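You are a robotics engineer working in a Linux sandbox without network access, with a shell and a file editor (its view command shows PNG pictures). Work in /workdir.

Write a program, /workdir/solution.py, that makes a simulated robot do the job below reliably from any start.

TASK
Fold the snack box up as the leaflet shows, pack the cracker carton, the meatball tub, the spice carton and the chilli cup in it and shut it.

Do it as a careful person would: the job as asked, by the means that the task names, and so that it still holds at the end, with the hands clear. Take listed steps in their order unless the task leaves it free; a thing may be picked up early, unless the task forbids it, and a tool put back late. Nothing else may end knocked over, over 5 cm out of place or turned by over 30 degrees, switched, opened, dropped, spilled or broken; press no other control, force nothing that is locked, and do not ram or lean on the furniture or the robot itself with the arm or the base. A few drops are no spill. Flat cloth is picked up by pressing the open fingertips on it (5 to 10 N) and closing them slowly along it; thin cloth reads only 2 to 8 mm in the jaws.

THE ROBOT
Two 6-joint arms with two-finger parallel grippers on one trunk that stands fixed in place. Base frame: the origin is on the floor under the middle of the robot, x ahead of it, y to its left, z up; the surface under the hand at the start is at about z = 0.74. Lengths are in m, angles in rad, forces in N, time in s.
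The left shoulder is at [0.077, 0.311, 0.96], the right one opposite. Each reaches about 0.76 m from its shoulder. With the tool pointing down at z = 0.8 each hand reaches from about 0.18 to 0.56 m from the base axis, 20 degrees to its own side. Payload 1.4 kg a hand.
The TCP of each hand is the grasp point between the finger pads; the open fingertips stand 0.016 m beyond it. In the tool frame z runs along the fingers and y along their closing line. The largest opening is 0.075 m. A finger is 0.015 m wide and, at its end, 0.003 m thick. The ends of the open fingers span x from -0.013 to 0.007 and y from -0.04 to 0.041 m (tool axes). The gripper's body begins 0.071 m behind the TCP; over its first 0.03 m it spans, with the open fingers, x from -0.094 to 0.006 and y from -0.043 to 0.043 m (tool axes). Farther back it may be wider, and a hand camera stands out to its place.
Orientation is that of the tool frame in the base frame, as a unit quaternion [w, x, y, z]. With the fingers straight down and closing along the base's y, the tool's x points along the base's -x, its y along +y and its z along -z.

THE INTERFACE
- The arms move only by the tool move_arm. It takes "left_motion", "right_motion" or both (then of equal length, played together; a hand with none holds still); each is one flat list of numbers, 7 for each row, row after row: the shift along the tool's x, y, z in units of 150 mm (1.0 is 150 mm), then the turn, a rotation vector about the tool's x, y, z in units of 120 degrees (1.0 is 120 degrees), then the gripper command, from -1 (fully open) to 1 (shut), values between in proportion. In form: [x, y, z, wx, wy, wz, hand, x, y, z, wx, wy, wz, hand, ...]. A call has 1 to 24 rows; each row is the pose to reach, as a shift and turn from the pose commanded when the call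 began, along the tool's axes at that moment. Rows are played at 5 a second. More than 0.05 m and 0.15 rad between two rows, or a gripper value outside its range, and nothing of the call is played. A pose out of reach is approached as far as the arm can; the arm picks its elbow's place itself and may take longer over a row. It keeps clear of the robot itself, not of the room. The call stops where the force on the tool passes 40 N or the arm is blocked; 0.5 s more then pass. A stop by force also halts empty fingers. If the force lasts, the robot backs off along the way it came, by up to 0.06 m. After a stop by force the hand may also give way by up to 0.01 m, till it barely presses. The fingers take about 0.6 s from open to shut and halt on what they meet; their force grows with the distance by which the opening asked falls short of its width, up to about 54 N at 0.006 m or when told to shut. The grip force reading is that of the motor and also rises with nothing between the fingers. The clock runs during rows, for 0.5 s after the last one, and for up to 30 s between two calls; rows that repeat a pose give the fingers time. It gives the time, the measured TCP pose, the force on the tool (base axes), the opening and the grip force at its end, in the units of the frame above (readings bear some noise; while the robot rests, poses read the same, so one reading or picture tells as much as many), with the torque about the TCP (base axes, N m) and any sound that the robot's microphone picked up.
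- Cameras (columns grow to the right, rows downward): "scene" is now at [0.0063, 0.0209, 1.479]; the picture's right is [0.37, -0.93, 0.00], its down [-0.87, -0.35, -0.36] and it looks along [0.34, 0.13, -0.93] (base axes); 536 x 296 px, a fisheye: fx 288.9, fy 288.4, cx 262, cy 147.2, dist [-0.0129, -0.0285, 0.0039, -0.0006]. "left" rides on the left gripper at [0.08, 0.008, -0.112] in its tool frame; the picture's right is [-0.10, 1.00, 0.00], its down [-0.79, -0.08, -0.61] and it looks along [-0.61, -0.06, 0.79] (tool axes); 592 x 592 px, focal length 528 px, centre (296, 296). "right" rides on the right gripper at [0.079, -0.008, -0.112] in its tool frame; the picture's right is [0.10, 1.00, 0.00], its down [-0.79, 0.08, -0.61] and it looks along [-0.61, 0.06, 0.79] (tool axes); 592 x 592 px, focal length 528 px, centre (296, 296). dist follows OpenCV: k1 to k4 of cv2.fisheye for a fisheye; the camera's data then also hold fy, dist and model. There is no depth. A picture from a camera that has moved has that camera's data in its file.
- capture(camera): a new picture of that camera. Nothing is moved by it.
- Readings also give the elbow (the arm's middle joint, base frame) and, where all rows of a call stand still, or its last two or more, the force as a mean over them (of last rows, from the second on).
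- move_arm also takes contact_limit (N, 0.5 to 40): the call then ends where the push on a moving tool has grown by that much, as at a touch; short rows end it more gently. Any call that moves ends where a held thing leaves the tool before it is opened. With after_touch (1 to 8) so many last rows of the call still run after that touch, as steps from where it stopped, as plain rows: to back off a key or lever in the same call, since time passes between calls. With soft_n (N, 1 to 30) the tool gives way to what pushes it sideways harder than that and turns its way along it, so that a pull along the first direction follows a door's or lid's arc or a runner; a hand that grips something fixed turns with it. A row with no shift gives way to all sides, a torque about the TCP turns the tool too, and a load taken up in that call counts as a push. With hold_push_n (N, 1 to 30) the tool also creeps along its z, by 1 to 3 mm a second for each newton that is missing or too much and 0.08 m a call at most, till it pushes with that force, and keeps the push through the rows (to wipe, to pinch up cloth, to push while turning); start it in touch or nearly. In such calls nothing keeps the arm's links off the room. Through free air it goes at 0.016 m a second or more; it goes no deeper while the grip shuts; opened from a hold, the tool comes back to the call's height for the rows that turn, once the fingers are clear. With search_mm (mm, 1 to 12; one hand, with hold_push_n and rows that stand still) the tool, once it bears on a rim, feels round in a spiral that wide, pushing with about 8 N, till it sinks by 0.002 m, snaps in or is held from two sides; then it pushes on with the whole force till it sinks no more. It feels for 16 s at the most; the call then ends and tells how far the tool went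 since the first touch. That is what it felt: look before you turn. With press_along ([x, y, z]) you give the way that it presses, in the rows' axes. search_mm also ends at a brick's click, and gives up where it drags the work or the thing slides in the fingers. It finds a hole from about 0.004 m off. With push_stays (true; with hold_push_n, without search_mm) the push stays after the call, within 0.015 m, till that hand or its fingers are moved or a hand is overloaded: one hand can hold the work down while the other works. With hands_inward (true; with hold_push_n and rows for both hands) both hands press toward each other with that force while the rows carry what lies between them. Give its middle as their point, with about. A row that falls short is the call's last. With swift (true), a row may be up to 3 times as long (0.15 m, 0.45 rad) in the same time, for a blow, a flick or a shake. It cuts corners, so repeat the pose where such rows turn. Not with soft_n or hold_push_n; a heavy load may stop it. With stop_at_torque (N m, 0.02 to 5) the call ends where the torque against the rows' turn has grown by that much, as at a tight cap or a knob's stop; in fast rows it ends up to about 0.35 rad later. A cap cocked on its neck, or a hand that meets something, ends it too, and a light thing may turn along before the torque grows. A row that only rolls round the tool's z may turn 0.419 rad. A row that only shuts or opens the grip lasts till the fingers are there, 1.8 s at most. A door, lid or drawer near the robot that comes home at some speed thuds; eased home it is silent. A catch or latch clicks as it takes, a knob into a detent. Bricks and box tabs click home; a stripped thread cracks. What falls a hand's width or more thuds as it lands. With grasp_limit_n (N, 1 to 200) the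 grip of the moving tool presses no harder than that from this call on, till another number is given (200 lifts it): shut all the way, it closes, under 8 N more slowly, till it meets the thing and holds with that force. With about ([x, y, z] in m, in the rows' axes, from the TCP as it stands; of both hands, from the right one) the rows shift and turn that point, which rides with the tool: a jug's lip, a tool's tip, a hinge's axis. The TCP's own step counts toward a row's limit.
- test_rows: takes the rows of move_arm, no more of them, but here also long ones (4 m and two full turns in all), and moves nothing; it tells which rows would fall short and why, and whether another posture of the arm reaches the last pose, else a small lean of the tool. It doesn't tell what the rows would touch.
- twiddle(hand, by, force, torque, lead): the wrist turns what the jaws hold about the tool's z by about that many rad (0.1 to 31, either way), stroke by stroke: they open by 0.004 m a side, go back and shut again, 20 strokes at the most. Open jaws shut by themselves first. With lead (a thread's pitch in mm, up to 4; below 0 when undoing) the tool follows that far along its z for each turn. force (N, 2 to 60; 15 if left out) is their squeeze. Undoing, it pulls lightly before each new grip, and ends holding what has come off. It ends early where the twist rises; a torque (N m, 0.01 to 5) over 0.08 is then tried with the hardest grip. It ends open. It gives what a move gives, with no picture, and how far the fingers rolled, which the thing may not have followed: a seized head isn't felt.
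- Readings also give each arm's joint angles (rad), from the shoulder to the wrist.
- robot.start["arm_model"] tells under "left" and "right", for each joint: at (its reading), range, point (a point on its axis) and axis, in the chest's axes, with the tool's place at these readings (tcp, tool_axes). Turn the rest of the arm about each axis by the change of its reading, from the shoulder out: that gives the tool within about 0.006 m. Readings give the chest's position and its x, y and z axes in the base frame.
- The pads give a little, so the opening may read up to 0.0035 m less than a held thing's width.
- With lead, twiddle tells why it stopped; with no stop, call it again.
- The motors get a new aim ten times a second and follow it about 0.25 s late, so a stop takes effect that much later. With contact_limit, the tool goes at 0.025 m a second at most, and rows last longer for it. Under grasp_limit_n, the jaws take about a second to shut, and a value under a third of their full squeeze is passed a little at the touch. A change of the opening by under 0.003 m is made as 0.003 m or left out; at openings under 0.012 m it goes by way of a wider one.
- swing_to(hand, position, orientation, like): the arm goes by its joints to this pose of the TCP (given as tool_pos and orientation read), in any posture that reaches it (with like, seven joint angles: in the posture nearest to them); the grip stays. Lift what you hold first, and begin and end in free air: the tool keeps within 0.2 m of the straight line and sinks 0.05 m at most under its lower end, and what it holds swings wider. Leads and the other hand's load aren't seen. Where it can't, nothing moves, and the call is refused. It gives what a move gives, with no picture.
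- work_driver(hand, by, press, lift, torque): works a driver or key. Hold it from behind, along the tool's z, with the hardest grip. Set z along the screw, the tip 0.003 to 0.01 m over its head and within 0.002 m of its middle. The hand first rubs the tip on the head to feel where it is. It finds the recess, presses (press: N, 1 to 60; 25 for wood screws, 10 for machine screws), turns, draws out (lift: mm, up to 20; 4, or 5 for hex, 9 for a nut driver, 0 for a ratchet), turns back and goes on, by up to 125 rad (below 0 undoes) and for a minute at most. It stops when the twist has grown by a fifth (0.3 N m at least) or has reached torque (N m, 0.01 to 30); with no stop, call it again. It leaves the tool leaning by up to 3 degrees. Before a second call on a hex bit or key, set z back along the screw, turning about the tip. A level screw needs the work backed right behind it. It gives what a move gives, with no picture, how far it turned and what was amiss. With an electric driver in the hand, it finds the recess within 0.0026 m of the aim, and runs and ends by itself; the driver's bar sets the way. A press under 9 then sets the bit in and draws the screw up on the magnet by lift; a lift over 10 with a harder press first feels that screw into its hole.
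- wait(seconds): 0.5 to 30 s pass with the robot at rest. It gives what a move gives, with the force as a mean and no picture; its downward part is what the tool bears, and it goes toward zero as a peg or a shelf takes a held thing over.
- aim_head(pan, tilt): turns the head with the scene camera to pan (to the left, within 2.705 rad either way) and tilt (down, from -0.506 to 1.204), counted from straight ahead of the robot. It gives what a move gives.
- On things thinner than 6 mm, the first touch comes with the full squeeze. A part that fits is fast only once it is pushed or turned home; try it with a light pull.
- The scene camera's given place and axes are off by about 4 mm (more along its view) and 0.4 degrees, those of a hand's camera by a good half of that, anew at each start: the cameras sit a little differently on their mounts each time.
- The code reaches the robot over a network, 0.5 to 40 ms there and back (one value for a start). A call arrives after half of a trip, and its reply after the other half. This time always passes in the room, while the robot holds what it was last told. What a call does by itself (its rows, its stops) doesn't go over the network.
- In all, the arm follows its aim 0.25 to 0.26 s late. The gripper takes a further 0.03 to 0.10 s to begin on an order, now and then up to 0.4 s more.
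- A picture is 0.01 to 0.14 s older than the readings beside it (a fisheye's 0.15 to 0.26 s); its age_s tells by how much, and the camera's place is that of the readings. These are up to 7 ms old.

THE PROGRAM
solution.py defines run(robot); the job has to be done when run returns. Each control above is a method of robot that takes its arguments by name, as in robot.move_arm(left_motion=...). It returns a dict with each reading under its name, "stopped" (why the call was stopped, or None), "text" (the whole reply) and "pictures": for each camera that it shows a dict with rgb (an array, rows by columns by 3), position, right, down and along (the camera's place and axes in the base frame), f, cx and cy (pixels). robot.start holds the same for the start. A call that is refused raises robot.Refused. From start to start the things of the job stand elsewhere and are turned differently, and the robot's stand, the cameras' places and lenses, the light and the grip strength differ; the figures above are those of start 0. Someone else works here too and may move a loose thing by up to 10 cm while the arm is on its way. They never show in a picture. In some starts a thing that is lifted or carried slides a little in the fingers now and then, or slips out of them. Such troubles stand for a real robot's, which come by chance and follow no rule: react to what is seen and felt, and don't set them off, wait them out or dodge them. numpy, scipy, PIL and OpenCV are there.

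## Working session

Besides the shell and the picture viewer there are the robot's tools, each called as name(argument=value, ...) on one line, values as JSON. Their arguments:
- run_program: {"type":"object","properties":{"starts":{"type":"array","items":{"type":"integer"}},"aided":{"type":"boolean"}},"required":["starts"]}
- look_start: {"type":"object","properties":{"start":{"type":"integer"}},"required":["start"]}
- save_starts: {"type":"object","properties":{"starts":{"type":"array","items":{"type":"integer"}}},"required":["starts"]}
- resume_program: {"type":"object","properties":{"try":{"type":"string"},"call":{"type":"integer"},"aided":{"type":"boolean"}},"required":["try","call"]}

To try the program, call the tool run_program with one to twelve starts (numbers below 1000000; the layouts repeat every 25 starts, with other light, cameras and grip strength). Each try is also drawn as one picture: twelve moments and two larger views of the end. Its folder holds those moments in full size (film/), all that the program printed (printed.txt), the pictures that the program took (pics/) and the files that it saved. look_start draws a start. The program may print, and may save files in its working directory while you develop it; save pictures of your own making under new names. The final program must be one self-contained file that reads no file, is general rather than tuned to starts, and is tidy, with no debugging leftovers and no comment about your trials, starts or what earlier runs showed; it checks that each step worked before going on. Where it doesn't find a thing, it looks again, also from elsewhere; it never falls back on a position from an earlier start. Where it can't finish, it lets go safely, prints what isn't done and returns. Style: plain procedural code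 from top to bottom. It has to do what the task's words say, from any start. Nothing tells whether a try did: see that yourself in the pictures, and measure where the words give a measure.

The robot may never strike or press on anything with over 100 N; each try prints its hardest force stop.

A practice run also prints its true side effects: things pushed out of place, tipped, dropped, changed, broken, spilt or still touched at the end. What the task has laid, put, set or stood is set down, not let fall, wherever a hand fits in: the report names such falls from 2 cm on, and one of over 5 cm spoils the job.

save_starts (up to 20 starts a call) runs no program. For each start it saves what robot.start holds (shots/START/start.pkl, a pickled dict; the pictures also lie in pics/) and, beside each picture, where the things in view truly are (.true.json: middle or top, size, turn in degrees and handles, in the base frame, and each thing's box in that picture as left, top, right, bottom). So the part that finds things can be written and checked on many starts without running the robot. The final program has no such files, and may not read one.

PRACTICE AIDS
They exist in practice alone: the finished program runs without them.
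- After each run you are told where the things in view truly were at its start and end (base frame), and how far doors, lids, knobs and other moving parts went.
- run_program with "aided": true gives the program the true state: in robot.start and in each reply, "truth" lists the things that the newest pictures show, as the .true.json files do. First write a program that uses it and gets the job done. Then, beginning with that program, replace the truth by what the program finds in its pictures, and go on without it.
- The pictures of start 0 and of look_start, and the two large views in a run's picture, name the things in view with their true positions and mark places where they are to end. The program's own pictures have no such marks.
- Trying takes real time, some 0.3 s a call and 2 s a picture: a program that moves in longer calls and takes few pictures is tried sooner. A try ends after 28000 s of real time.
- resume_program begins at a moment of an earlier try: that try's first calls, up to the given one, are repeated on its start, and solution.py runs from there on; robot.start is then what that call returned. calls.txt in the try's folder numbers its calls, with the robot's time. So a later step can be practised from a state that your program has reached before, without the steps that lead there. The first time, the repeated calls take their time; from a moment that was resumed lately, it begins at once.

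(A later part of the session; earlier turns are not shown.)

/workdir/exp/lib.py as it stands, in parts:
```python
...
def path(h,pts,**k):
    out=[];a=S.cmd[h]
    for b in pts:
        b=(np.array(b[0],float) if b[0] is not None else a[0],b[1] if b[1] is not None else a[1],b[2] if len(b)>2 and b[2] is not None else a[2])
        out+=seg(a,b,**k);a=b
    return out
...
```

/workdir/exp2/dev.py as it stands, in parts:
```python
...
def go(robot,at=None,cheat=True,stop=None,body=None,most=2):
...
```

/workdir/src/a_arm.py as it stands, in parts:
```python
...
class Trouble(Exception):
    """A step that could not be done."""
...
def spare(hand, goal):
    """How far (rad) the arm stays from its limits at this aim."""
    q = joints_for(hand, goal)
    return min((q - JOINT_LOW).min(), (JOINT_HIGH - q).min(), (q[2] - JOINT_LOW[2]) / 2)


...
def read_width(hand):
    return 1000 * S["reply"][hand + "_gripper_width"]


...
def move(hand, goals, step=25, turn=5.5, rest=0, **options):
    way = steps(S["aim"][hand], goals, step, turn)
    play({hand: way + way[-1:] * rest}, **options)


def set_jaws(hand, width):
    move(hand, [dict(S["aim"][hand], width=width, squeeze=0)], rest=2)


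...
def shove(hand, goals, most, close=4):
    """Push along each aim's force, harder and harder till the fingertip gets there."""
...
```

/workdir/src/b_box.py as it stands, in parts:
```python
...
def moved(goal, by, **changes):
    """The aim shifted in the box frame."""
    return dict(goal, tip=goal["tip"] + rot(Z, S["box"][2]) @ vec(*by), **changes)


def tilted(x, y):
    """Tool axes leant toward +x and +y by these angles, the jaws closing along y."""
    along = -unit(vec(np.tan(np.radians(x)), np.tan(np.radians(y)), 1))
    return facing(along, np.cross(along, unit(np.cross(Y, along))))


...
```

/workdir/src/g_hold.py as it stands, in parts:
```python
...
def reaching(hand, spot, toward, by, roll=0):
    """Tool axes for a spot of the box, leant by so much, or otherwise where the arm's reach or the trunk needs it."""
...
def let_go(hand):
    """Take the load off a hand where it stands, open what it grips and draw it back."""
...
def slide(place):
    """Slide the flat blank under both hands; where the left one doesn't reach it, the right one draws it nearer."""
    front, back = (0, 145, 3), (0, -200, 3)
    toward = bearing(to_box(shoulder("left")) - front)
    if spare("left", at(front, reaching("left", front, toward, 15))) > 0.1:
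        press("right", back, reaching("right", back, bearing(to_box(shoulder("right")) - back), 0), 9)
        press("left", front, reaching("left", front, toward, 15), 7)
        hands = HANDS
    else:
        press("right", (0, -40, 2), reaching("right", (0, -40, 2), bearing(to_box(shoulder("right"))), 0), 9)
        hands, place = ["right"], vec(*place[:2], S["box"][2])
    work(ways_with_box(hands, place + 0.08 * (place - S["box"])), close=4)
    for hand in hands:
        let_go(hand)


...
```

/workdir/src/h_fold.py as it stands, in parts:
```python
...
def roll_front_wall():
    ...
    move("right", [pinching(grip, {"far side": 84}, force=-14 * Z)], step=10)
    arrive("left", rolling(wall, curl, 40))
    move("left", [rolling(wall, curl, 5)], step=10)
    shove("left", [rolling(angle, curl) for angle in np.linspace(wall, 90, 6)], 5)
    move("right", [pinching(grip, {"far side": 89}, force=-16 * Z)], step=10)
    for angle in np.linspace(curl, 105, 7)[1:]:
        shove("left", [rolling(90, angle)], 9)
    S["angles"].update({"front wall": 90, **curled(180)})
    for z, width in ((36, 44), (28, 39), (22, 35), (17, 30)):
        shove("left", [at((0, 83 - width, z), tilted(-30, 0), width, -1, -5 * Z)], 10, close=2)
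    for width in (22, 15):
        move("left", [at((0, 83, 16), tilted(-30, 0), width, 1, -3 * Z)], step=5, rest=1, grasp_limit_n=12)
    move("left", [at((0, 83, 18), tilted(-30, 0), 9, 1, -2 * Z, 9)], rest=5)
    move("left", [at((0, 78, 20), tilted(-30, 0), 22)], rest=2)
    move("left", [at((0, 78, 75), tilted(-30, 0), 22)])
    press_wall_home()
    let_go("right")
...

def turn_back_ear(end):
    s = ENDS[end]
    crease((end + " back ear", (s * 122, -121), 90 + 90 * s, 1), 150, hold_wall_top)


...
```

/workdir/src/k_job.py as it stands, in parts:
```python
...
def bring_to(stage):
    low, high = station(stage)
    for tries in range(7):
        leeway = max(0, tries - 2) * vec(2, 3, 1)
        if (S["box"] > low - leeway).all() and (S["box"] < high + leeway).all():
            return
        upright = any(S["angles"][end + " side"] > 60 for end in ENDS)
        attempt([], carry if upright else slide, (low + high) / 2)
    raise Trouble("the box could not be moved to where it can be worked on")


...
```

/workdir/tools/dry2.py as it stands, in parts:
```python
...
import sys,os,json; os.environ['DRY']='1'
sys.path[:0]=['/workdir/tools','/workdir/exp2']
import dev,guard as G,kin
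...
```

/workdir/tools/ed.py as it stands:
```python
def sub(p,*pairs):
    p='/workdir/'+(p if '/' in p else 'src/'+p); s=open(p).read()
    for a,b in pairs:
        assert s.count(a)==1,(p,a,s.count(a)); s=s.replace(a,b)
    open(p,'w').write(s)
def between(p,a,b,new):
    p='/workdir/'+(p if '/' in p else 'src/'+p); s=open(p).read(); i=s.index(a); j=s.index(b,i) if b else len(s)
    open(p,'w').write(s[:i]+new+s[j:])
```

```bash
cd /workdir && python3 tools/lv.py 092 0 85 150 "" lr | cut -c1-170; python3 tools/lv.py 092 18 76 111 "" lr | cut -c1-170
```

```text
86 83>set_jaws: |r -23 44 83 (-1 1 1) F 0.3 -0.2 -0.8 w0.0 g42 |  b 395 -269 -5
87 83>swing:109 |r 4 -201 46 (4 -1 -2) F -0.3 0.1 0.2 w0.0 g42 |  b 395 -269 -5
89 83>press:23 |r 0 -200 16 (0 -0 -2) F 0.0 -0.2 0.2 w0.0 g42 |  b 395 -269 -5
90 83>press:24 |r 0 -200 1 (0 0 1) F 0.0 -0.2 -9.9 w0.0 g41 |  b 395 -269 -5
91 83>press:25 |r 0 -199 1 (0 0 0) F -0.0 -0.0 -8.8 w0.0 g42 |  b 395 -269 -5
92 84>swing:109 |l -1 145 49 w0.0 g42 |  b 395 -269 -5
93 84>swing:109 |l -1 144 49 (-1 -1 1) F 0.5 -0.5 -1.0 w0.0 g41 |  b 395 -269 -5
95 84>press:23 |l -2 148 15 (-2 3 -3) F 0.0 -0.2 0.6 w0.0 g41 |  b 395 -269 -5
96 84>press:24 |l -3 148 1 (-3 3 1) F 0.6 -0.7 -8.0 w0.0 g41 |  b 395 -269 -5
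97 84>press:25 |l -5 146 2 (-1 -2 1) F -0.3 0.6 -6.1 w0.0 g41 |  b 395 -269 -5
98 89>work:324 |l 6 152 1 (0 1 -0) F 0.1 -0.2 -8.2 w0.0 g41 |r -24 -196 1 (-1 -1 0) F 0.2 0.1 -10.0 w0.0 g41 |  b 395 -269 -5
99 89>work:324 |l 5 150 2 (1 -1 0) F 0.1 0.2 -6.9 w0.0 g42 |r -23 -194 1 (-5 2 -0) F 0.6 -0.2 -10.0 w0.0 g41 |  b 395 -269 -5
100 89>work:324 |l 5 150 2 (3 0 1) F -0.6 0.7 -6.1 w0.0 g42 |r -22 -194 1 (-11 3 -0) F 1.5 -0.8 -10.7 w0.0 g41 |  b 395 -269 -5
101 89>work:324 |l 3 150 1 (2 1 -0) F -0.6 0.1 -7.7 w0.0 g41 |r -22 -195 1 (-10 3 0) F 2.3 -0.9 -9.3 w0.0 g41 |  b 395 -269 -5
102 89>work:324 |l 3 150 2 (2 0 0) F -1.0 0.4 -6.5 w0.0 g41 |r -22 -195 1 (-10 3 -0) F 3.2 -1.1 -9.7 w0.0 g41 |  b 395 -269 -5
103 89>work:324 |l 3 150 1 (2 0 -0) F -1.4 0.7 -6.5 w0.0 g41 |r -22 -195 1 (-10 2 -0) F 4.0 -1.5 -10.6 w0.0 g41 |  b 395 -269 -5
104 89>work:324 |l 2 150 2 (3 1 0) F -1.6 0.3 -7.4 w0.0 g41 |r -14 -197 1 (-8 2 -0) F 4.7 -1.7 -9.8 w0.0 g42 |  b 397 -270 -4
105 89>work:324 |l -0 149 2 (1 -0 0) F -1.7 0.7 -6.8 w0.0 g41 |r -2 -199 2 (4 -0 0) F 4.5 -2.0 -9.6 w0.0 g42 |  b 400 -271 -3
106 89>work:324 |l -0 149 1 (3 1 0) F -2.1 0.6 -6.9 w0.0 g42 |r 3 -201 1 (2 -2 0) F 4.3 -1.9 -8.7 w0.0 g42 |  b 401 -272 -2
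107 91>let_go:60 |l 1 148 3 (2 -1 2) F 0.0 0.0 -0.5 w0.0 g41 |  b 407 -275 -2
108 91>let_go:64 |l -2 153 50 (3 -0 -0) F -0.1 -0.1 -0.3 w0.0 g42 |  b 409 -276 -1
109 91>let_go:60 |r 13 -205 3 (-2 -1 1) F 0.2 0.2 -0.2 w0.0 g42 |  b 409 -276 -1
110 91>let_go:64 |r 14 -204 50 (-1 1 -1) F 0.0 0.0 0.7 w0.0 g42 |  b 409 -276 -1
120 83>set_jaws: |r -129 51 134 (-3 -1 -2) F -0.2 0.6 2.2 w0.0 g40 |  b 409 -276 -1
121 83>swing:109 |r -2 -201 47 (-2 -1 -1) F 0.2 -0.2 0.3 w0.0 g40 |  b 409 -276 -1
123 83>press:23 |r -2 -201 15 (-2 -1 -3) F -0.1 0.7 2.5 w0.0 g40 |  b 409 -276 -1
124 83>press:24 |r -2 -200 1 (-2 0 1) F 0.0 -0.1 -8.5 w0.0 g40 |  b 409 -276 -1
125 83>press:25 |r -2 -200 1 (-0 -0 0) F -0.0 0.2 -8.7 w0.0 g40 |  b 409 -276 -1
126 84>swing:109 |l -1 144 49 w0.0 g42 |  b 409 -276 -1
127 84>swing:109 |l -2 142 50 (-2 -3 2) F 0.6 -0.3 -1.1 w0.0 g42 |  b 409 -276 -1
129 84>press:23 |l -2 147 15 (-2 2 -3) F -0.0 0.0 0.7 w0.0 g42 |  b 409 -276 -1
130 84>press:24 |l -2 148 0 (-2 3 0) F 0.4 -0.7 -7.9 w0.0 g41 |  b 409 -276 -1
131 84>press:25 |l -2 148 2 (0 -0 1) F 0.1 -0.2 -7.4 w0.0 g41 |  b 409 -276 -1
132 89>work:324 |l 11 143 1 (-1 -1 0) F 0.1 -0.1 -6.9 w0.0 g42 |r 3 -205 1 (-1 -1 -0) F 0.1 0.6 -8.8 w0.0 g40 |  b 409 -276 -1
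133 89>work:324 |l 9 143 1 (2 -2 1) F -0.3 0.9 -6.1 w0.0 g41 |r 4 -203 1 (2 -1 0) F -0.1 1.0 -8.5 w0.0 g40 |  b 409 -276 -1
134 89>work:324 |l 8 143 2 (6 -3 1) F -1.1 1.7 -6.1 w0.0 g42 |r 3 -203 2 (3 -2 0) F -0.4 1.5 -8.0 w0.0 g40 |  b 409 -276 -1
135 89>work:324 |l 5 146 1 (2 -0 1) F -1.4 1.7 -7.0 w0.0 g42 |r 3 -203 1 (3 -2 -0) F -0.7 1.8 -8.6 w0.0 g40 |  b 409 -276 -1
136 89>work:324 |l 4 146 1 (6 -2 1) F -2.1 2.4 -6.4 w0.0 g42 |r 2 -202 2 (4 -2 0) F -0.9 1.9 -8.9 w0.0 g40 |  b 409 -276 -1
137 89>work:324 |l 0 149 1 (3 1 1) F -2.1 2.0 -7.7 w0.0 g42 |r 1 -201 1 (3 -1 0) F -1.3 2.3 -7.9 w0.0 g40 |  b 408 -275 -1
138 91>let_go:60 |l 4 148 3 (4 -0 2) F -0.4 0.6 0.3 w0.0 g41 |  b 408 -275 -1
139 91>let_go:64 |l -3 154 48 (1 1 -2) F -0.2 0.3 0.6 w0.0 g41 |  b 408 -275 -1
140 91>let_go:60 |r -0 -200 3 (-1 1 2) F 0.1 0.0 -0.4 w0.0 g40 |  b 408 -275 -1
141 91>let_go:64 |r 0 -200 52 (-1 1 0) F 0.0 -0.0 0.2 w0.0 g40 |  b 408 -275 -1
77 83>set_jaws: |r -89 71 129 (-0 -1 -1) F 0.0 -0.0 0.5 w0.0 g35 |  b 488 -245 -5
78 83>swing:109 |r -1 -198 48 (-1 2 0) F 0.1 -0.2 -0.4 w0.0 g34 |  b 488 -245 -5
80 83>press:23 |r -1 -200 18 (-1 0 -0) F -0.0 0.0 0.4 w0.0 g35 |  b 488 -245 -5
81 83>press:24 |r -1 -199 2 (-1 1 2) F 0.1 -0.4 -9.5 w0.0 g35 |  b 488 -245 -5
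82 83>press:25 |r -0 -198 2 (0 2 0) F -0.0 -0.3 -9.3 w0.0 g34 |  b 488 -245 -5
83 84>swing:109 |l 16 177 64 w0.0 g40 |  b 488 -245 -5
84 84>swing:109 |l -0 144 48 (-0 -1 -0) F -0.4 0.9 1.0 w0.0 g39 |  b 488 -245 -5
86 84>press:23 |l -2 145 17 (-2 -0 -1) F -0.4 0.5 1.1 w0.0 g39 |  b 488 -245 -5
87 84>press:24 |l -1 147 2 (-1 2 2) F 0.5 -0.5 -7.9 w0.0 g39 |  b 488 -245 -5
88 84>press:25 |l -3 145 3 (-1 -2 1) F 0.2 -0.1 -7.3 w0.0 g39 |  b 488 -245 -5
89 89>work:324 |l 30 146 2 (0 0 1) F 0.3 -0.0 -7.2 w0.0 g39 |r -2 -199 2 (0 -0 0) F -0.1 -0.4 -8.8 w0.0 g34 |  b 488 -245 -5
90 89>work:324 |l 27 144 3 (5 -2 1) F 0.1 0.1 -7.3 w0.0 g39 |r -2 -198 2 (0 2 0) F -0.2 -0.5 -8.8 w0.0 g35 |  b 488 -245 -5
91 89>work:324 |l 25 145 3 (11 -2 1) F -1.1 0.5 -6.6 w0.0 g39 |r -2 -198 2 (-1 1 -0) F -0.2 -0.6 -8.8 w0.0 g34 |  b 488 -245 -5
92 89>work:324 |l 23 145 3 (9 -2 1) F -2.2 1.4 -6.3 w0.0 g39 |r -2 -199 2 (-1 1 0) F -0.1 -0.8 -9.4 w0.0 g34 |  b 488 -245 -5
93 89>work:324 |l 18 147 2 (4 0 1) F -2.8 1.8 -6.4 w0.0 g40 |r -2 -199 2 (-1 0 0) F 0.1 -1.1 -9.5 w0.0 g35 |  b 487 -245 -5
94 89>work:324 |l 11 150 2 (5 3 0) F -3.6 1.6 -6.7 w0.0 g39 |r -2 -199 2 (-1 1 1) F 0.1 -1.3 -9.2 w0.0 g34 |  b 487 -245 -5
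95 89>work:324 |l 1 151 2 (2 4 1) F -3.4 0.9 -8.0 w0.0 g39 |r -2 -199 2 (-2 0 0) F 0.2 -1.2 -9.1 w0.0 g34 |  b 486 -245 -4
96 89>work:324 |l -0 151 1 (1 4 -0) F -3.3 0.3 -7.6 w0.0 g40 |r -2 -199 2 (-1 0 1) F 0.5 -1.6 -9.8 w0.0 g34 |  b 486 -245 -4
97 89>work:324 |l 0 151 2 (2 4 -0) F -3.0 -0.5 -7.9 w0.0 g39 |r -2 -199 2 (-1 1 0) F 0.7 -1.8 -9.7 w0.0 g35 |  b 486 -245 -4
98 89>work:324 |l -0 151 2 (1 4 -0) F -2.8 -1.2 -7.8 w0.0 g39 |r -2 -200 2 (-2 -0 0) F 0.8 -1.8 -9.0 w0.0 g34 |  b 486 -245 -4
99 91>let_go:60 |l 5 152 6 (5 2 4) F 0.1 -0.8 -1.5 w0.0 g40 |  b 486 -245 -4
100 91>let_go:64 |l -6 158 46 (-1 3 -5) F 0.2 -0.2 0.3 w0.0 g39 |  b 486 -245 -4
101 91>let_go:60 |r -2 -200 3 (-0 -1 1) F -0.1 0.2 0.2 w0.0 g34 |  b 486 -245 -4
102 91>let_go:64 |r -4 -198 50 (-2 1 -2) F 0.1 -0.1 0.7 w0.0 g35 |  b 486 -245 -4
```

```bash
cd /workdir && cat > tmp/e1.py <<'EOF'
import sys; sys.path.insert(0,'/workdir/tools')
from ed import *
between('h_fold.py','    for z, width in ((36, 44), (28, 39)','def turn_back_ear','''    for z, width, force in ((36, 44, 5), (28, 39, 4), (22, 35, 2), (17, 30, 2)):
        shove("left", [at((0, 83 - width, z), tilted(-30, 0), width, -1, -force * Z)], 12, close=3)
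    for width, squeeze in ((22, 0), (15, 0), (9, 0), (9, 9), (9, 9)):
        move("left", [at((0, 83, 16), tilted(-30, 0), width, 1, -2 * Z, squeeze)], step=5, rest=1, grasp_limit_n=40)
    if read_width("left") > 13:
        raise Trouble("the inner wall does not lie against the front wall")
    move("left", [at((0, 92, 16), tilted(-30, 0), 30, 1)], rest=2)
    move("left", [at((0, 92, 80), tilted(-30, 0), 30, 1)])
    press_wall_home()
    let_go("right")


def press_wall_home():
    """Press on the rolled wall's top till both of its tabs have clicked into their slots."""
    set_jaws("left", 0)
    for x, force in ((0, 12), (45, 16), (-45, 16)):
        goal = at((x, 75, 53), tilted(-20, 10))
        move("left", [moved(goal, 15 * Z)])
        move("left", [goal, dict(goal, force=-force * Z)], step=5, rest=2)
        let_go("left")
        if S["clicks"] >= 2:
            return


''')
sub('g_hold.py',('''    """Slide the flat blank under both hands; where the left one doesn't reach it, the right one draws it nearer."""''','''    """Slide the flat blank under the right hand; to turn it as well takes both hands."""'''),
('''    if spare("left", at(front, reaching("left", front, toward, 15))) > 0.1:''','''    if abs(place[2] - S["box"][2]) > 4 and spare("left", at(front, reaching("left", front, toward, 15))) > 0.1:'''))
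sub('k_job.py',('''    for tries in range(7):
        leeway = max(0, tries - 2) * vec(2, 3, 1)
        if (S["box"] > low - leeway).all() and (S["box"] < high + leeway).all():
            return''','''    for tries in range(7):
        leeway = max(2 * (stage == S.get("stage")), tries - 2) * vec(3, 3, 1)
        if (S["box"] > low - leeway).all() and (S["box"] < high + leeway).all():
            S["stage"] = stage
            return'''))
EOF
python3 tmp/e1.py; cat > solution.py <<'EOF'
import sys; sys.path.insert(0,'/workdir/exp2')
import dev
def run(robot): dev.go(robot,at=('092_start4',360),most=1)
EOF
sed -n 358,362p runs/092_start4/calls.txt | cut -c1-100
```

```text
358 775.6 s capture
359 777.8 s move_arm
360 777.9 s capture
361 780.8 s move_arm
362 784.6 s move_arm
```

resume_program(try="092_start4", call=360, aided=true)

```text
start 4: the program ran to its end; ended at 937 s after 74 calls; force stops 0; side effects: none; picture: runs/093_start4/film.png
truly, at the start (base frame, m): snack box middle [0.392, -0.187, 0.741], turned -180.0 degrees; cracker carton middle [0.344, 0.103, 0.761], turned 144.0 degrees; snack box inside top [0.392, -0.189, 0.743], turned -180.0 degrees; meatball tub middle [0.513, 0.233, 0.762], turned 144.0 degrees; spice carton middle [0.437, 0.128, 0.76], turned 144.0 degrees; chilli cup middle [0.414, 0.225, 0.761], turned 144.0 degrees; snack box right front ear middle [0.275, -0.08, 0.741], turned to -0.0 degrees (shut 90.0, open 0.0); snack box right side middle [0.275, -0.187, 0.741], turned to 0.0 degrees (shut 90.0, open 0.0); goods board middle [0.426, 0.173, 0.746], turned 144.0 degrees; snack box front wall middle [0.391, -0.081, 0.741], turned to -0.0 degrees (shut 90.0, open 0.0); snack box wall top middle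 [0.391, -0.053, 0.741], turned to -0.0 degrees (shut 90.0, open 0.0); snack box inner wall middle [0.391, -0.025, 0.741], turned to -0.0 degrees (shut 90.0, open 0.0); snack box right back ear middle [0.276, -0.293, 0.741], turned to 0.0 degrees (shut 90.0, open 0.0); snack box back wall middle [0.392, -0.293, 0.741], turned to -0.0 degrees (shut 90.0, open 0.0); snack box left front ear middle [0.507, -0.079, 0.741], turned to -0.0 degrees (shut 90.0, open 0.0); snack box left side middle [0.508, -0.186, 0.741], turned to 0.0 degrees (shut 90.0, open 0.0)
truly, at the end (base frame, m): snack box middle [0.376, -0.203, 0.741], turned 180.0 degrees; cracker carton middle [0.344, 0.103, 0.761], turned 144.0 degrees; snack box inside top [0.376, -0.205, 0.743], turned 180.0 degrees; meatball tub middle [0.513, 0.233, 0.762], turned 144.0 degrees; spice carton middle [0.437, 0.128, 0.76], turned 144.0 degrees; chilli cup middle [0.414, 0.225, 0.761], turned 144.0 degrees; snack box right lid wing middle [0.269, -0.413, 0.742], turned to 0.1 degrees (shut 90.0, open 0.0); snack box lid flap middle [0.374, -0.507, 0.742], turned to 0.2 degrees (shut 90.0, open 0.0); snack box lid middle [0.375, -0.41, 0.741], turned to -0.0 degrees (shut 90.0, open 0.0); snack box right back ear middle [0.279, -0.308, 0.765], turned to -2.1 degrees (shut 90.0, open 0.0); snack box back wall middle [0.376, -0.309, 0.741], turned to 0.0 degrees (shut 90.0, open 0.0); snack box left lid wing middle [0.481, -0.414, 0.742], turned to 0.1 degrees (shut 90.0, open 0.0); goods board middle [0.426, 0.173, 0.746], turned 144.0 degrees
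truly, parts that move: snack box right front ear turns from 90 (shut) to 0 (open) degrees: -0 at the start, -13.7 to 114.6 on the way, 79.5 at the end; snack box right side turns from 90 (shut) to 0 (open) degrees: 0 at the start, 0 to 143.4 on the way, 79.9 at the end; snack box front wall turns from 90 (shut) to 0 (open) degrees: -0 at the start, -1.6 to 91.4 on the way, 51.6 at the end; snack box wall top turns from 90 (shut) to 0 (open) degrees: -0 at the start, -0.1 to 97.9 on the way, 57 at the end; snack box inner wall turns from 90 (shut) to 0 (open) degrees: -0 at the start, -0 to 88.7 on the way, 46.7 at the end; snack box right back ear turns from 90 (shut) to 0 (open) degrees: 0 at the start, -13.8 to 1 on the way, -2.1 at the end; snack box back wall turns from 90 (shut) to 0 (open) degrees: -0 at the start, -2.6 to 1.3 on the way, 0 at the end; snack box left front ear turns from 90 (shut) to 0 (open) degrees: -0 at the start, -11.5 to 115.7 on the way, 79.9 at the end
```

```bash
cd /workdir; cat runs/093_start4/log.txt | cut -c1-200; python3 tools/lv.py 093 4 378 420 Sf,Sn,Eff,Efn,FW,WT,IW l
```

```text
# 360 roll_front_wall 
  >> 388 roll_front_wall:181>shove:346 stopped in row 1 (left hand): the held thing left the tool; the commanded pose is now the measured one
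Trying again: the inner wall does not lie against the front wall
  fit not borne out 3 (594, 740) [('FW', (8, 31)), ('WT', (0, 1)), ('IW', (29, 70))]
  fit not borne out 5 (793, 1054) [('FW', (6, 62)), ('WT', (0, 2)), ('IW', (32, 76))]
  fit not borne out 7 (1034, 1369) [('FW', (16, 70)), ('WT', (1, 2)), ('IW', (50, 127))]
  fit not borne out 9 (1300, 1766) [('FW', (15, 81)), ('WT', (1, 2)), ('IW', (64, 146))]
  LOOK FAILED the pictures do not show how the box stands
434 t=937 Sf=80 Sn=80 Eff=80 Efn=80 FW=52 WT=57 IW=47 Ebn=-2 box 376 -203 y0 z0 t0 | off [ 0.1 -0.   0.1] {'Efn': 9, 'Eff': 10, 'FW': 41, 'WT': 16, 'IW': 63} 101s
FAIL dev: too many tries of ('roll_front_wall', '()') 
END 434 t=937 real 194s Sf=80 Sn=80 Eff=80 Efn=80 FW=52 WT=57 IW=47 Ebn=-2 box 376 -203 y0 z0 t0
378 178>shove:346 |l -2 70 91 (-2 1 -1) F -0.5 -1.4 0.1 w1.8 g0 | Sf=89 Sn=74 Eff=90 Efn=92 FW=91 WT=10 IW=8 b 376 -203 -1
379 178>shove:346 |l -3 61 88 (-3 3 1) F 0.8 -3.3 -2.8 w15.6 g0 | Sf=89 Sn=74 Eff=92 Efn=95 FW=91 WT=20 IW=13 b 375 -203 -1
380 178>shove:346 |l -4 50 78 (-4 1 -0) F 0.2 -2.2 -3.1 w37.4 g0 | Sf=89 Sn=75 Eff=90 Efn=101 FW=91 WT=40 IW=14 b 375 -204 0
381 178>shove:346 |l -4 42 67 (-4 1 -1) F 0.8 -1.8 -5.1 w52.4 g0 | Sf=89 Sn=80 Eff=90 Efn=107 FW=91 WT=60 IW=13 b 375 -204 0
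382 178>shove:346 |l -3 41 51 (-3 2 -5) F -0.4 0.7 -4.1 w55.4 g0 | Sf=90 Sn=89 Eff=90 Efn=105 FW=90 WT=83 IW=13 b 375 -204 0
383 178>shove:346 |l -2 42 46 (-2 4 2) F 0.7 0.6 -4.4 w50.5 g0 | Sf=89 Sn=92 Eff=90 Efn=100 FW=90 WT=92 IW=13 b 375 -204 0
384 181>shove:346 |l -3 41 35 (-3 2 -1) F 0.7 -0.5 -5.6 w44.4 g0 | Sf=90 Sn=90 Eff=90 Efn=92 FW=90 WT=97 IW=24 b 375 -204 0
385 181>shove:346 |l -0 44 27 (-0 0 -1) F -0.0 0.2 -3.6 w38.2 g2 | Sf=90 Sn=90 Eff=90 Efn=90 FW=90 WT=98 IW=34 b 375 -204 0
386 181>shove:346 |l 0 46 26 (0 -2 4) F 1.2 -0.8 -4.2 w35.4 g1 | Sf=90 Sn=90 Eff=90 Efn=90 FW=90 WT=98 IW=38 b 375 -204 0
387 181>shove:346 |l 0 47 23 (0 -1 1) F 0.1 -0.0 -3.2 w35.2 g1 | Sf=90 Sn=90 Eff=90 Efn=90 FW=90 WT=98 IW=42 b 375 -204 0
388 181>shove:346 |l 2 67 24 w28.8 g3 | Sf=90 Sn=90 Eff=90 Efn=90 FW=90 WT=97 IW=51 b 376 -203 0
391 181>shove:346 |l 1 53 21 (1 -0 4) F 0.5 -0.5 -3.5 w28.6 g2 | Sf=90 Sn=90 Eff=90 Efn=90 FW=90 WT=98 IW=51 b 376 -203 0
392 181>shove:346 |l 1 53 21 (1 -0 4) F 0.4 -0.4 -4.0 w28.6 g2 | Sf=90 Sn=90 Eff=90 Efn=90 FW=90 WT=98 IW=52 b 376 -203 0
393 181>shove:346 |l 1 53 19 (1 0 2) F 0.3 -0.2 -4.3 w28.5 g1 | Sf=90 Sn=90 Eff=90 Efn=90 FW=90 WT=97 IW=53 b 376 -203 0
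394 183>roll_fron |l 2 82 20 (2 -1 4) F -0.4 0.2 -2.2 w22.9 g8 | Sf=90 Sn=90 Eff=90 Efn=90 FW=90 WT=96 IW=61 b 376 -203 0
395 183>roll_fron |l 1 82 20 (1 -1 4) F -0.2 0.7 -1.7 w19.1 g24 | Sf=90 Sn=89 Eff=90 Efn=90 FW=90 WT=86 IW=77 b 376 -203 0
396 183>roll_fron |l 1 82 19 (1 -1 3) F 0.3 0.6 -2.4 w17.7 g34 | Sf=90 Sn=89 Eff=90 Efn=90 FW=90 WT=82 IW=83 b 376 -203 0
397 183>roll_fron |l 1 82 19 (1 -1 3) F 0.4 0.4 -2.7 w17.5 g33 | Sf=90 Sn=89 Eff=90 Efn=90 FW=90 WT=81 IW=84 b 376 -203 0
398 183>roll_fron |l 1 82 19 (1 -1 3) F 0.4 0.4 -2.6 w17.3 g33 | Sf=90 Sn=89 Eff=90 Efn=90 FW=90 WT=81 IW=85 b 376 -203 0
399 26>let_go:60 |l 0 72 21 (-1 -2 1) F 0.7 -0.1 -0.7 w16.9 g30 | Sf=90 Sn=89 Eff=90 Efn=90 FW=90 WT=78 IW=89 b 376 -203 0
400 26>let_go:63 |l 4 67 21 (2 -6 1) F -0.4 0.9 0.4 w36.9 g0 | Sf=90 Sn=88 Eff=90 Efn=89 FW=88 WT=78 IW=69 b 376 -203 0
401 26>let_go:64 |l -9 75 65 (2 2 -1) F -0.1 -0.4 -0.3 w36.9 g0 | Sf=90 Sn=84 Eff=88 Efn=85 FW=61 WT=60 IW=49 b 376 -203 0
402 26>let_go:60 |l -9 75 66 (2 2 -1) F -0.0 -0.4 -0.4 w36.9 g0 | Sf=89 Sn=84 Eff=88 Efn=85 FW=61 WT=60 IW=49 b 376 -203 0
403 26>let_go:63 |l -9 75 66 (2 2 -0) F 0.0 -0.4 -0.4 w36.9 g0 | Sf=84 Sn=84 Eff=85 Efn=85 FW=60 WT=60 IW=49 b 376 -203 0
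404 26>let_go:64 |l -9 75 66 (2 2 -0) F 0.1 -0.5 -0.5 w36.9 g0 | Sf=84 Sn=84 Eff=85 Efn=85 FW=60 WT=60 IW=49 b 376 -203 0
```

```bash
cd /workdir && ls -d runs/07[0-4]*; tail -32 runs/070_start4/log.txt | cut -c1-190
```

```text
runs/070_start4
runs/071_start4
runs/072_start4
runs/073_start4
runs/074_start4
207 up r tip [ 90.4 -53.5  21.6] F [ -0.    0.4 -15.4] w 2.1 52.3 | Sn=75 Sf=89 Efn=91 Eff=90 Ebn=-1? FW=90 WT=5 IW=4 Wf=1 box 370 -234 0 y0 t0
208  l tip [-2.3 75.9 86.7] F [-0.7 -1.2  1. ] w 0.0 33.0 | Sn=75 Sf=89 Efn=90 Eff=90 Ebn=-1? FW=90 WT=5 IW=4 Wf=1 box 370 -234 0 y0 t0
210 need 4.1 miss 3.4 l tip [-4.4 58.3 82.8] F [ 0.9 -3.6 -3.4] w 24.6 0.1 | Sn=75 Sf=89 Efn=96 Eff=90 Ebn=-1? FW=91 WT=24 IW=13 Wf=1 box 369 -235 0 y1 t0
212 need 4.5 miss -1.2 l tip [-5.  42.4 63.3] F [ 0.9 -1.6 -4.9] w 55.4 0.0 | Sn=81 Sf=89 Efn=107 Eff=91 Ebn=-1? FW=91 WT=62 IW=13 Wf=1 box 369 -235 0 y1 t0
213 need 5.1 miss -4.4 l tip [-5.2 41.3 49.8] F [ 0.6 -0.  -5.6] w 55.5 0.4 | Sn=90 Sf=89 Efn=105 Eff=90 Ebn=-1? FW=90 WT=83 IW=13 Wf=1 box 369 -235 0 y1 t0
214 need 4.1 miss 0.7 l tip [-4.2 42.4 44.9] F [ 1.   0.4 -4.6] w 50.5 0.1 | Sn=92 Sf=89 Efn=102 Eff=90 Ebn=-1? FW=90 WT=91 IW=13 Wf=1 box 369 -235 0 y1 t0
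MARK 214 105 t=326
217 need 8.3 miss 1.6 l tip [-3.7 44.8 37.6] F [ 0.9 -0.9 -8.9] w 44.4 0.0 | Sn=92 Sf=89 Efn=97 Eff=91 Ebn=-1? FW=90 WT=92 IW=25 Wf=1 box 369 -235 0 y1 t0
Sn=92 Sf=89 Efn=97 Eff=91 Ebn=-1? FW=90 WT=92 IW=25 Wf=1 box 369 -235 0 y1 t0
219 need 5.8 miss -1.2 l tip [-1.5 43.2 26.8] F [-0.1  0.1 -5.9] w 39.4 1.2 | Sn=90 Sf=90 Efn=90 Eff=90 Ebn=-1? FW=89 WT=96 IW=34 Wf=1 box 370 -235 0 y1 t0
Sn=90 Sf=90 Efn=90 Eff=90 Ebn=-1? FW=89 WT=96 IW=34 Wf=1 box 370 -235 0 y1 t0
222 need 2.9 miss -18.0 l tip [-4.4 52.5  4. ] F [-2.  2. -1.] w 33.3 0.5 | Sn=90 Sf=90 Efn=90 Eff=90 Ebn=-1? FW=89 WT=96 IW=58 Wf=1 box 370 -235 0 y1 t0
Sn=90 Sf=90 Efn=90 Eff=90 Ebn=-1? FW=89 WT=96 IW=58 Wf=1 box 370 -235 0 y1 t0
224 need 3.6 miss -12.0 l tip [-2.9 54.3  5. ] F [-0.8  1.2 -3.1] w 27.8 6.6 | Sn=90 Sf=90 Efn=90 Eff=90 Ebn=-1? FW=89 WT=96 IW=61 Wf=1 box 370 -234 0 y1 t0
Sn=90 Sf=90 Efn=90 Eff=90 Ebn=-1? FW=89 WT=96 IW=61 Wf=1 box 370 -234 0 y1 t0
227 22 l tip [-1.8 81.5  6.5] F [-0.8  1.1 -0.3] w 22.2 17.3 | Sn=89 Sf=89 Efn=90 Eff=90 Ebn=-1? FW=89 WT=86 IW=78 Wf=1 box 370 -234 0 y0 t0
  >> 228 stopped in row 2 (left hand): the held thing left the tool; the commanded pose is now the measured one
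233 15 l tip [-2.  81.5  7.1] F [-0.4  0.8 -0.7] w 13.5 8.0 | Sn=88 Sf=89 Efn=90 Eff=90 Ebn=-1? FW=89 WT=71 IW=104 Wf=1 box 370 -234 1 y0 t1
  >> 234 stopped in row 2 (left hand): the held thing left the tool; the commanded pose is now the measured one
239 9 l tip [-1.1 81.8  6.3] F [-1.2  1.3  0.2] w 8.5 52.4 | Sn=88 Sf=89 Efn=90 Eff=90 Ebn=-1? FW=90 WT=72 IW=109 Wf=1 box 370 -233 1 y0 t0
241 9 l tip [-2.9 80.7  6.6] F [-0.6  0.9  0.1] w 8.4 51.7 | Sn=88 Sf=89 Efn=90 Eff=90 Ebn=-1? FW=90 WT=72 IW=108 Wf=1 box 370 -233 1 y0 t0
MARK 241 rolled t=344
242 open l tip [ 0.4 93.7 15.3] F [ 0.3 -0.2 -0.3] w 30.4 0.0 | Sn=88 Sf=89 Efn=90 Eff=90 Ebn=-1? FW=90 WT=70 IW=108 Wf=1 box 370 -233 0 y0 t0
Sn=88 Sf=89 Efn=90 Eff=90 Ebn=-1? FW=90 WT=70 IW=108 Wf=1 box 370 -233 0 y0 t0
  >> 245 stopped in row 2 (right hand): the force on the tool passed its limit at 40 N (the readings are from after the stop); the commanded pose is now the measured one
Sn=88 Sf=89 Efn=90 Eff=90 Ebn=-1 FW=90 WT=70 IW=108 Wf=1 box 359 -232 0 y0 t0
MARK 249 free t=350
MARK 249 end t=350
```

```bash
cd /workdir && cat > tmp/e1.py <<'EOF'
import sys; sys.path.insert(0,'/workdir/tools')
from ed import *
between('h_fold.py','    for z, width, force in ((36, 44, 5)','    press_wall_home()','''    for z, width, force in ((36, 44, 5), (28, 39, 4), (18, 35, 4), (7, 31, 1)):
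        shove("left", [at((0, 83 - width, z), tilted(-30, 0), width, -1, -force * Z)], 12, close=3)
    for _ in range(4):
        if read_width("left") > 11:
            move("left", [at((0, 82, 6), tilted(-30, 0), 9, 1, -Z, 9)], rest=5, grasp_limit_n=50)
    if read_width("left") > 11:
        raise Trouble("the inner wall does not lie against the front wall")
    move("left", [at((0, 92, 12), tilted(-30, 0), 30, 1)], rest=2)
    move("left", [at((0, 92, 80), tilted(-30, 0), 30, 1)])
''')
EOF
python3 tmp/e1.py
```

```text
(no output)
```

resume_program(try="092_start4", call=360, aided=true)

```text
start 4: the program ran to its end; ended at 1184 s after 201 calls; force stops 0; side effects: none; picture: runs/094_start4/film.png
truly, at the start (base frame, m): snack box middle [0.392, -0.187, 0.741], turned -180.0 degrees; cracker carton middle [0.344, 0.103, 0.761], turned 144.0 degrees; snack box inside top [0.392, -0.189, 0.743], turned -180.0 degrees; meatball tub middle [0.513, 0.233, 0.762], turned 144.0 degrees; spice carton middle [0.437, 0.128, 0.76], turned 144.0 degrees; chilli cup middle [0.414, 0.225, 0.761], turned 144.0 degrees; snack box right front ear middle [0.275, -0.08, 0.741], turned to -0.0 degrees (shut 90.0, open 0.0); snack box right side middle [0.275, -0.187, 0.741], turned to 0.0 degrees (shut 90.0, open 0.0); goods board middle [0.426, 0.173, 0.746], turned 144.0 degrees; snack box front wall middle [0.391, -0.081, 0.741], turned to -0.0 degrees (shut 90.0, open 0.0); snack box wall top middle [0.391, -0.053, 0.741], turned to -0.0 degrees (shut 90.0, open 0.0); snack box inner wall middle [0.391, -0.025, 0.741], turned to -0.0 degrees (shut 90.0, open 0.0); snack box right back ear middle [0.276, -0.293, 0.741], turned to 0.0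 degrees (shut 90.0, open 0.0); snack box back wall middle [0.392, -0.293, 0.741], turned to -0.0 degrees (shut 90.0, open 0.0); snack box left front ear middle [0.507, -0.079, 0.741], turned to -0.0 degrees (shut 90.0, open 0.0); snack box left side middle [0.508, -0.186, 0.741], turned to 0.0 degrees (shut 90.0, open 0.0)
truly, at the end (base frame, m): snack box middle [0.371, -0.205, 0.741], turned 180.0 degrees; cracker carton middle [0.344, 0.103, 0.761], turned 144.0 degrees; snack box inside top [0.371, -0.207, 0.743], turned 180.0 degrees; meatball tub middle [0.513, 0.233, 0.762], turned 144.0 degrees; spice carton middle [0.437, 0.128, 0.76], turned 144.0 degrees; chilli cup middle [0.414, 0.225, 0.761], turned 144.0 degrees; snack box right front ear middle [0.305, -0.121, 0.77], turned to 79.0 degrees (shut 90.0, open 0.0); snack box inner wall middle [0.371, -0.113, 0.793], turned to 58.4 degrees (shut 90.0, open 0.0); snack box wall top middle [0.372, -0.09, 0.78], turned to 52.0 degrees (shut 90.0, open 0.0); snack box right side middle [0.275, -0.204, 0.766], turned to 81.5 degrees (shut 90.0, open 0.0); snack box front wall middle [0.371, -0.107, 0.759], turned to 46.3 degrees (shut 90.0, open 0.0); snack box right back ear middle [0.302, -0.282, 0.77], turned to 92.1 degrees (shut 90.0, open 0.0); snack box left side middle [0.466, -0.206, 0.766], turned to 81.5 degrees (shut 90.0, open 0.0); snack box back wall middle [0.37, -0.308, 0.754], turned to 31.7 degrees (shut 90.0, open 0.0); snack box left back ear middle [0.438, -0.284, 0.77], turned to 90.9 degrees (shut 90.0, open 0.0); snack box lid middle [0.369, -0.375, 0.828], turned to 21.1 degrees (shut 90.0, open 0.0)
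truly, parts that move: snack box right front ear turns from 90 (shut) to 0 (open) degrees: -0 at the start, -0 to 89.6 on the way, 79 at the end; snack box right side turns from 90 (shut) to 0 (open) degrees: 0 at the start, 0 to 92 on the way, 81.5 at the end; snack box front wall turns from 90 (shut) to 0 (open) degrees: -0 at the start, -0 to 90.7 on the way, 46.3 at the end; snack box wall top turns from 90 (shut) to 0 (open) degrees: -0 at the start, -0 to 97.6 on the way, 52 at the end; snack box inner wall turns from 90 (shut) to 0 (open) degrees: -0 at the start, -0 to 109.1 on the way, 58.4 at the end; snack box right back ear turns from 90 (shut) to 0 (open) degrees: 0 at the start, -2.1 to 172 on the way, 92.1 at the end; snack box back wall turns from 90 (shut) to 0 (open) degrees: -0 at the start, -1.2 to 71.6 on the way, 31.7 at the end; snack box left front ear turns from 90 (shut) to 0 (open) degrees: -0 at the start, -0 to 89.6 on the way, 79 at the end
```

```bash
cd /workdir; cat runs/094_start4/log.txt | cut -c1-200; python3 tools/lv.py 094 4 383 415 Sf,Sn,Eff,Efn,FW,WT,IW l
```

```text
# 360 roll_front_wall 417 t=861 Sf=89 Sn=88 Eff=77 Efn=90 FW=90 WT=70 IW=106 Ebn=-2 box 374 -203 y0 z1 t0 | off [0.4 0.1 0.2] {'Eff': 7, 'FW': 7, 'WT': 36, 'IW': -36} 19s
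# 417 turn_back_ear far 442 t=916 Sf=84 Sn=84 Eff=83 Efn=83 FW=52 WT=53 IW=59 Ebf=75 Ebn=-2 box 373 -210 y0 z1 t0 | off [-0.2 -0.3  0.5] {'Efn': 3, 'FW': 33, 'WT': 17, 'IW': 48} 17s
# 442 flatten_back_ear far 462 t=960 Sf=84 Sn=84 Eff=82 Efn=82 FW=51 WT=53 IW=60 Ebf=92 Ebn=-2 box 373 -211 y0 z1 t0 | off [-0.  -0.8  0.8] {'Eff': -8} 16s
# 462 turn_back_ear near 486 t=1013 Sf=84 Sn=84 Eff=82 Efn=82 FW=48 WT=53 IW=60 Ebf=92 Ebn=76 box 369 -216 y-3 z1 t0 | off [-0.2 -0.7  0.7] {'WT': 6, 'IW': -6} 16s
# 486 flatten_back_ear near 506 t=1058 Sf=84 Sn=83 Eff=81 Efn=82 FW=46 WT=53 IW=60 Ebf=92 Ebn=94 box 374 -217 y-1 z0 t0 | off [ 0.6 -0.7  0.5] {'WT': 7, 'IW': -4} 15s
# 506 raise_back_wall 523 t=1100 Sf=82 Sn=82 Eff=81 Efn=80 FW=46 WT=52 IW=59 Ebf=91 Ebn=92 BW=28 L=-1 box 377 -219 y-2 z0 t0 | off [-0.3 -0.3  0.8] {'Efn': 3, 'WT': 6, 'IW': -7} 16s
# 523 raise_lid 543 t=1145 Sf=82 Sn=82 Eff=80 Efn=80 FW=46 WT=52 IW=59 Ebf=91 Ebn=92 BW=32 L=21 LF=34 box 369 -142 y0 z0 t0 | off [ 0.7 -1.7  0.5] {'Eff': -3, 'WT': 5, 'IW': -4, 'LF': -7} 18s
# 543 carry [ 372. -215.    0.] 561 t=1184 Sf=82 Sn=82 Eff=79 Efn=79 FW=46 WT=52 IW=58 Ebf=91 Ebn=92 BW=32 L=21 LF=34 box 371 -205 y0 z0 t0 | off [-0.5 -1.  -0.1] {'Eff': -7, 'WT': 6, 'IW': -5} 20s
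FAIL dev: too many tries of ('raise_lid', '()') 
END 561 t=1184 real 459s Sf=82 Sn=82 Eff=79 Efn=79 FW=46 WT=52 IW=58 Ebf=91 Ebn=92 BW=32 L=21 LF=34 box 371 -205 y0 z0 t0
383 178>shove:346 |l -2 43 44 (-2 4 1) F 0.9 0.3 -4.6 w50.4 g0 | Sf=90 Sn=90 Eff=77 Efn=75 FW=90 WT=93 IW=14 b 374 -204 0
384 181>shove:346 |l -3 42 38 (-3 3 2) F 0.6 -0.4 -5.6 w44.2 g0 | Sf=90 Sn=90 Eff=77 Efn=75 FW=90 WT=98 IW=19 b 374 -204 0
385 181>shove:346 |l 0 43 28 (0 -1 -0) F 0.0 0.2 -3.9 w38.9 g1 | Sf=90 Sn=90 Eff=77 Efn=75 FW=90 WT=97 IW=33 b 374 -204 0
386 181>shove:346 |l 1 48 23 (1 -0 5) F 0.9 -0.8 -6.0 w34.0 g1 | Sf=90 Sn=90 Eff=77 Efn=75 FW=90 WT=98 IW=43 b 374 -204 0
387 181>shove:346 |l -0 48 18 (-0 -0 -0) F -0.2 0.5 -4.3 w34.0 g0 | Sf=90 Sn=90 Eff=77 Efn=75 FW=90 WT=98 IW=47 b 374 -204 0
388 181>shove:346 |l 2 51 14 (2 -1 7) F 0.6 -0.7 -3.0 w30.4 g2 | Sf=90 Sn=90 Eff=77 Efn=75 FW=90 WT=97 IW=55 b 374 -204 0
389 181>shove:346 |l 1 51 13 (1 -1 6) F 0.7 -0.5 -4.1 w30.3 g1 | Sf=90 Sn=90 Eff=77 Efn=75 FW=90 WT=97 IW=55 b 374 -204 0
390 181>shove:346 |l -0 51 9 (-0 -1 2) F 0.2 0.0 -4.0 w30.4 g2 | Sf=90 Sn=90 Eff=77 Efn=75 FW=90 WT=97 IW=56 b 374 -204 0
391 184>roll_fron |l 0 80 10 (0 -2 4) F 0.6 0.0 -1.8 w8.5 g52 | Sf=90 Sn=88 Eff=77 Efn=75 FW=90 WT=71 IW=109 b 374 -204 0
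392 187>roll_fron |l -1 94 12 (-1 2 -0) F 0.1 -0.1 0.1 w30.4 g0 | Sf=89 Sn=88 Eff=77 Efn=75 FW=90 WT=70 IW=108 b 374 -204 0
393 188>roll_fron |l 0 94 78 (0 2 -2) F -0.5 0.1 1.0 w30.4 g0 | Sf=89 Sn=88 Eff=77 Efn=75 FW=90 WT=70 IW=108 b 374 -204 0
395 189>press_wal |l -1 74 69 (-1 -1 1) F 0.4 -0.1 -0.5 w0.0 g35 | Sf=89 Sn=88 Eff=77 Efn=75 FW=90 WT=70 IW=108 b 374 -204 0
396 189>press_wal |l -3 76 54 (-3 1 1) F 0.5 -0.4 -12.7 w0.0 g36 | Sf=89 Sn=88 Eff=77 Efn=75 FW=90 WT=70 IW=108 b 374 -204 0
397 189>let_go:60 |l -1 74 57 (2 -1 4) F -0.1 0.1 -0.4 w0.0 g36 | Sf=89 Sn=88 Eff=77 Efn=75 FW=90 WT=70 IW=108 b 374 -204 0
398 189>let_go:64 |l -11 82 100 (0 2 -2) F 0.1 -0.0 0.3 w0.0 g35 | Sf=89 Sn=88 Eff=77 Efn=75 FW=90 WT=70 IW=108 b 374 -204 0
399 189>press_wal |l 43 75 66 (-2 0 -2) F -0.3 0.7 1.4 w0.0 g36 | Sf=89 Sn=88 Eff=77 Efn=75 FW=90 WT=70 IW=108 b 374 -204 0
400 189>press_wal |l 43 75 53 (-2 0 -0) F 0.2 0.0 -12.9 w0.0 g36 | Sf=89 Sn=88 Eff=77 Efn=75 FW=90 WT=70 IW=107 b 374 -204 0
401 189>let_go:60 |l 44 73 58 (1 -2 5) F -0.2 0.2 -0.3 w0.0 g35 | Sf=89 Sn=88 Eff=77 Efn=75 FW=90 WT=70 IW=107 b 374 -204 0
402 189>let_go:64 |l 35 80 99 (0 1 -2) F 0.2 -0.3 -0.3 w0.0 g35 | Sf=89 Sn=88 Eff=77 Efn=75 FW=90 WT=70 IW=107 b 374 -204 0
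403 189>press_wal |l -44 76 67 (1 1 -1) F 0.2 -0.4 -0.5 w0.0 g36 | Sf=89 Sn=88 Eff=77 Efn=75 FW=90 WT=70 IW=107 b 374 -204 0
404 189>press_wal |l -46 74 56 (-1 -1 3) F 0.4 -0.4 -5.6 w0.0 g36 | Sf=89 Sn=88 Eff=77 Efn=75 FW=90 WT=70 IW=107 b 373 -204 0
405 189>let_go:60 |l -45 74 58 (1 0 2) F 0.2 -0.4 -0.8 w0.0 g35 | Sf=89 Sn=88 Eff=77 Efn=75 FW=90 WT=70 IW=106 b 373 -204 0
406 189>let_go:64 |l -54 80 101 (0 2 -3) F 0.1 -0.1 0.3 w0.0 g36 | Sf=89 Sn=88 Eff=77 Efn=75 FW=90 WT=70 IW=106 b 373 -204 0
407 190>let_go:60 |l -54 80 101 (0 2 -3) F 0.1 -0.1 0.3 w0.0 g36 | Sf=89 Sn=88 Eff=77 Efn=75 FW=90 WT=70 IW=106 b 374 -203 0
408 190>let_go:63 |l -54 80 101 (0 2 -2) F 0.1 -0.2 0.1 w0.0 g35 | Sf=89 Sn=88 Eff=77 Efn=75 FW=90 WT=70 IW=106 b 374 -203 0
409 190>let_go:64 |l -54 80 102 (0 2 -2) F -0.0 0.0 0.5 w0.0 g36 | Sf=89 Sn=88 Eff=77 Efn=75 FW=90 WT=70 IW=106 b 374 -203 0
```

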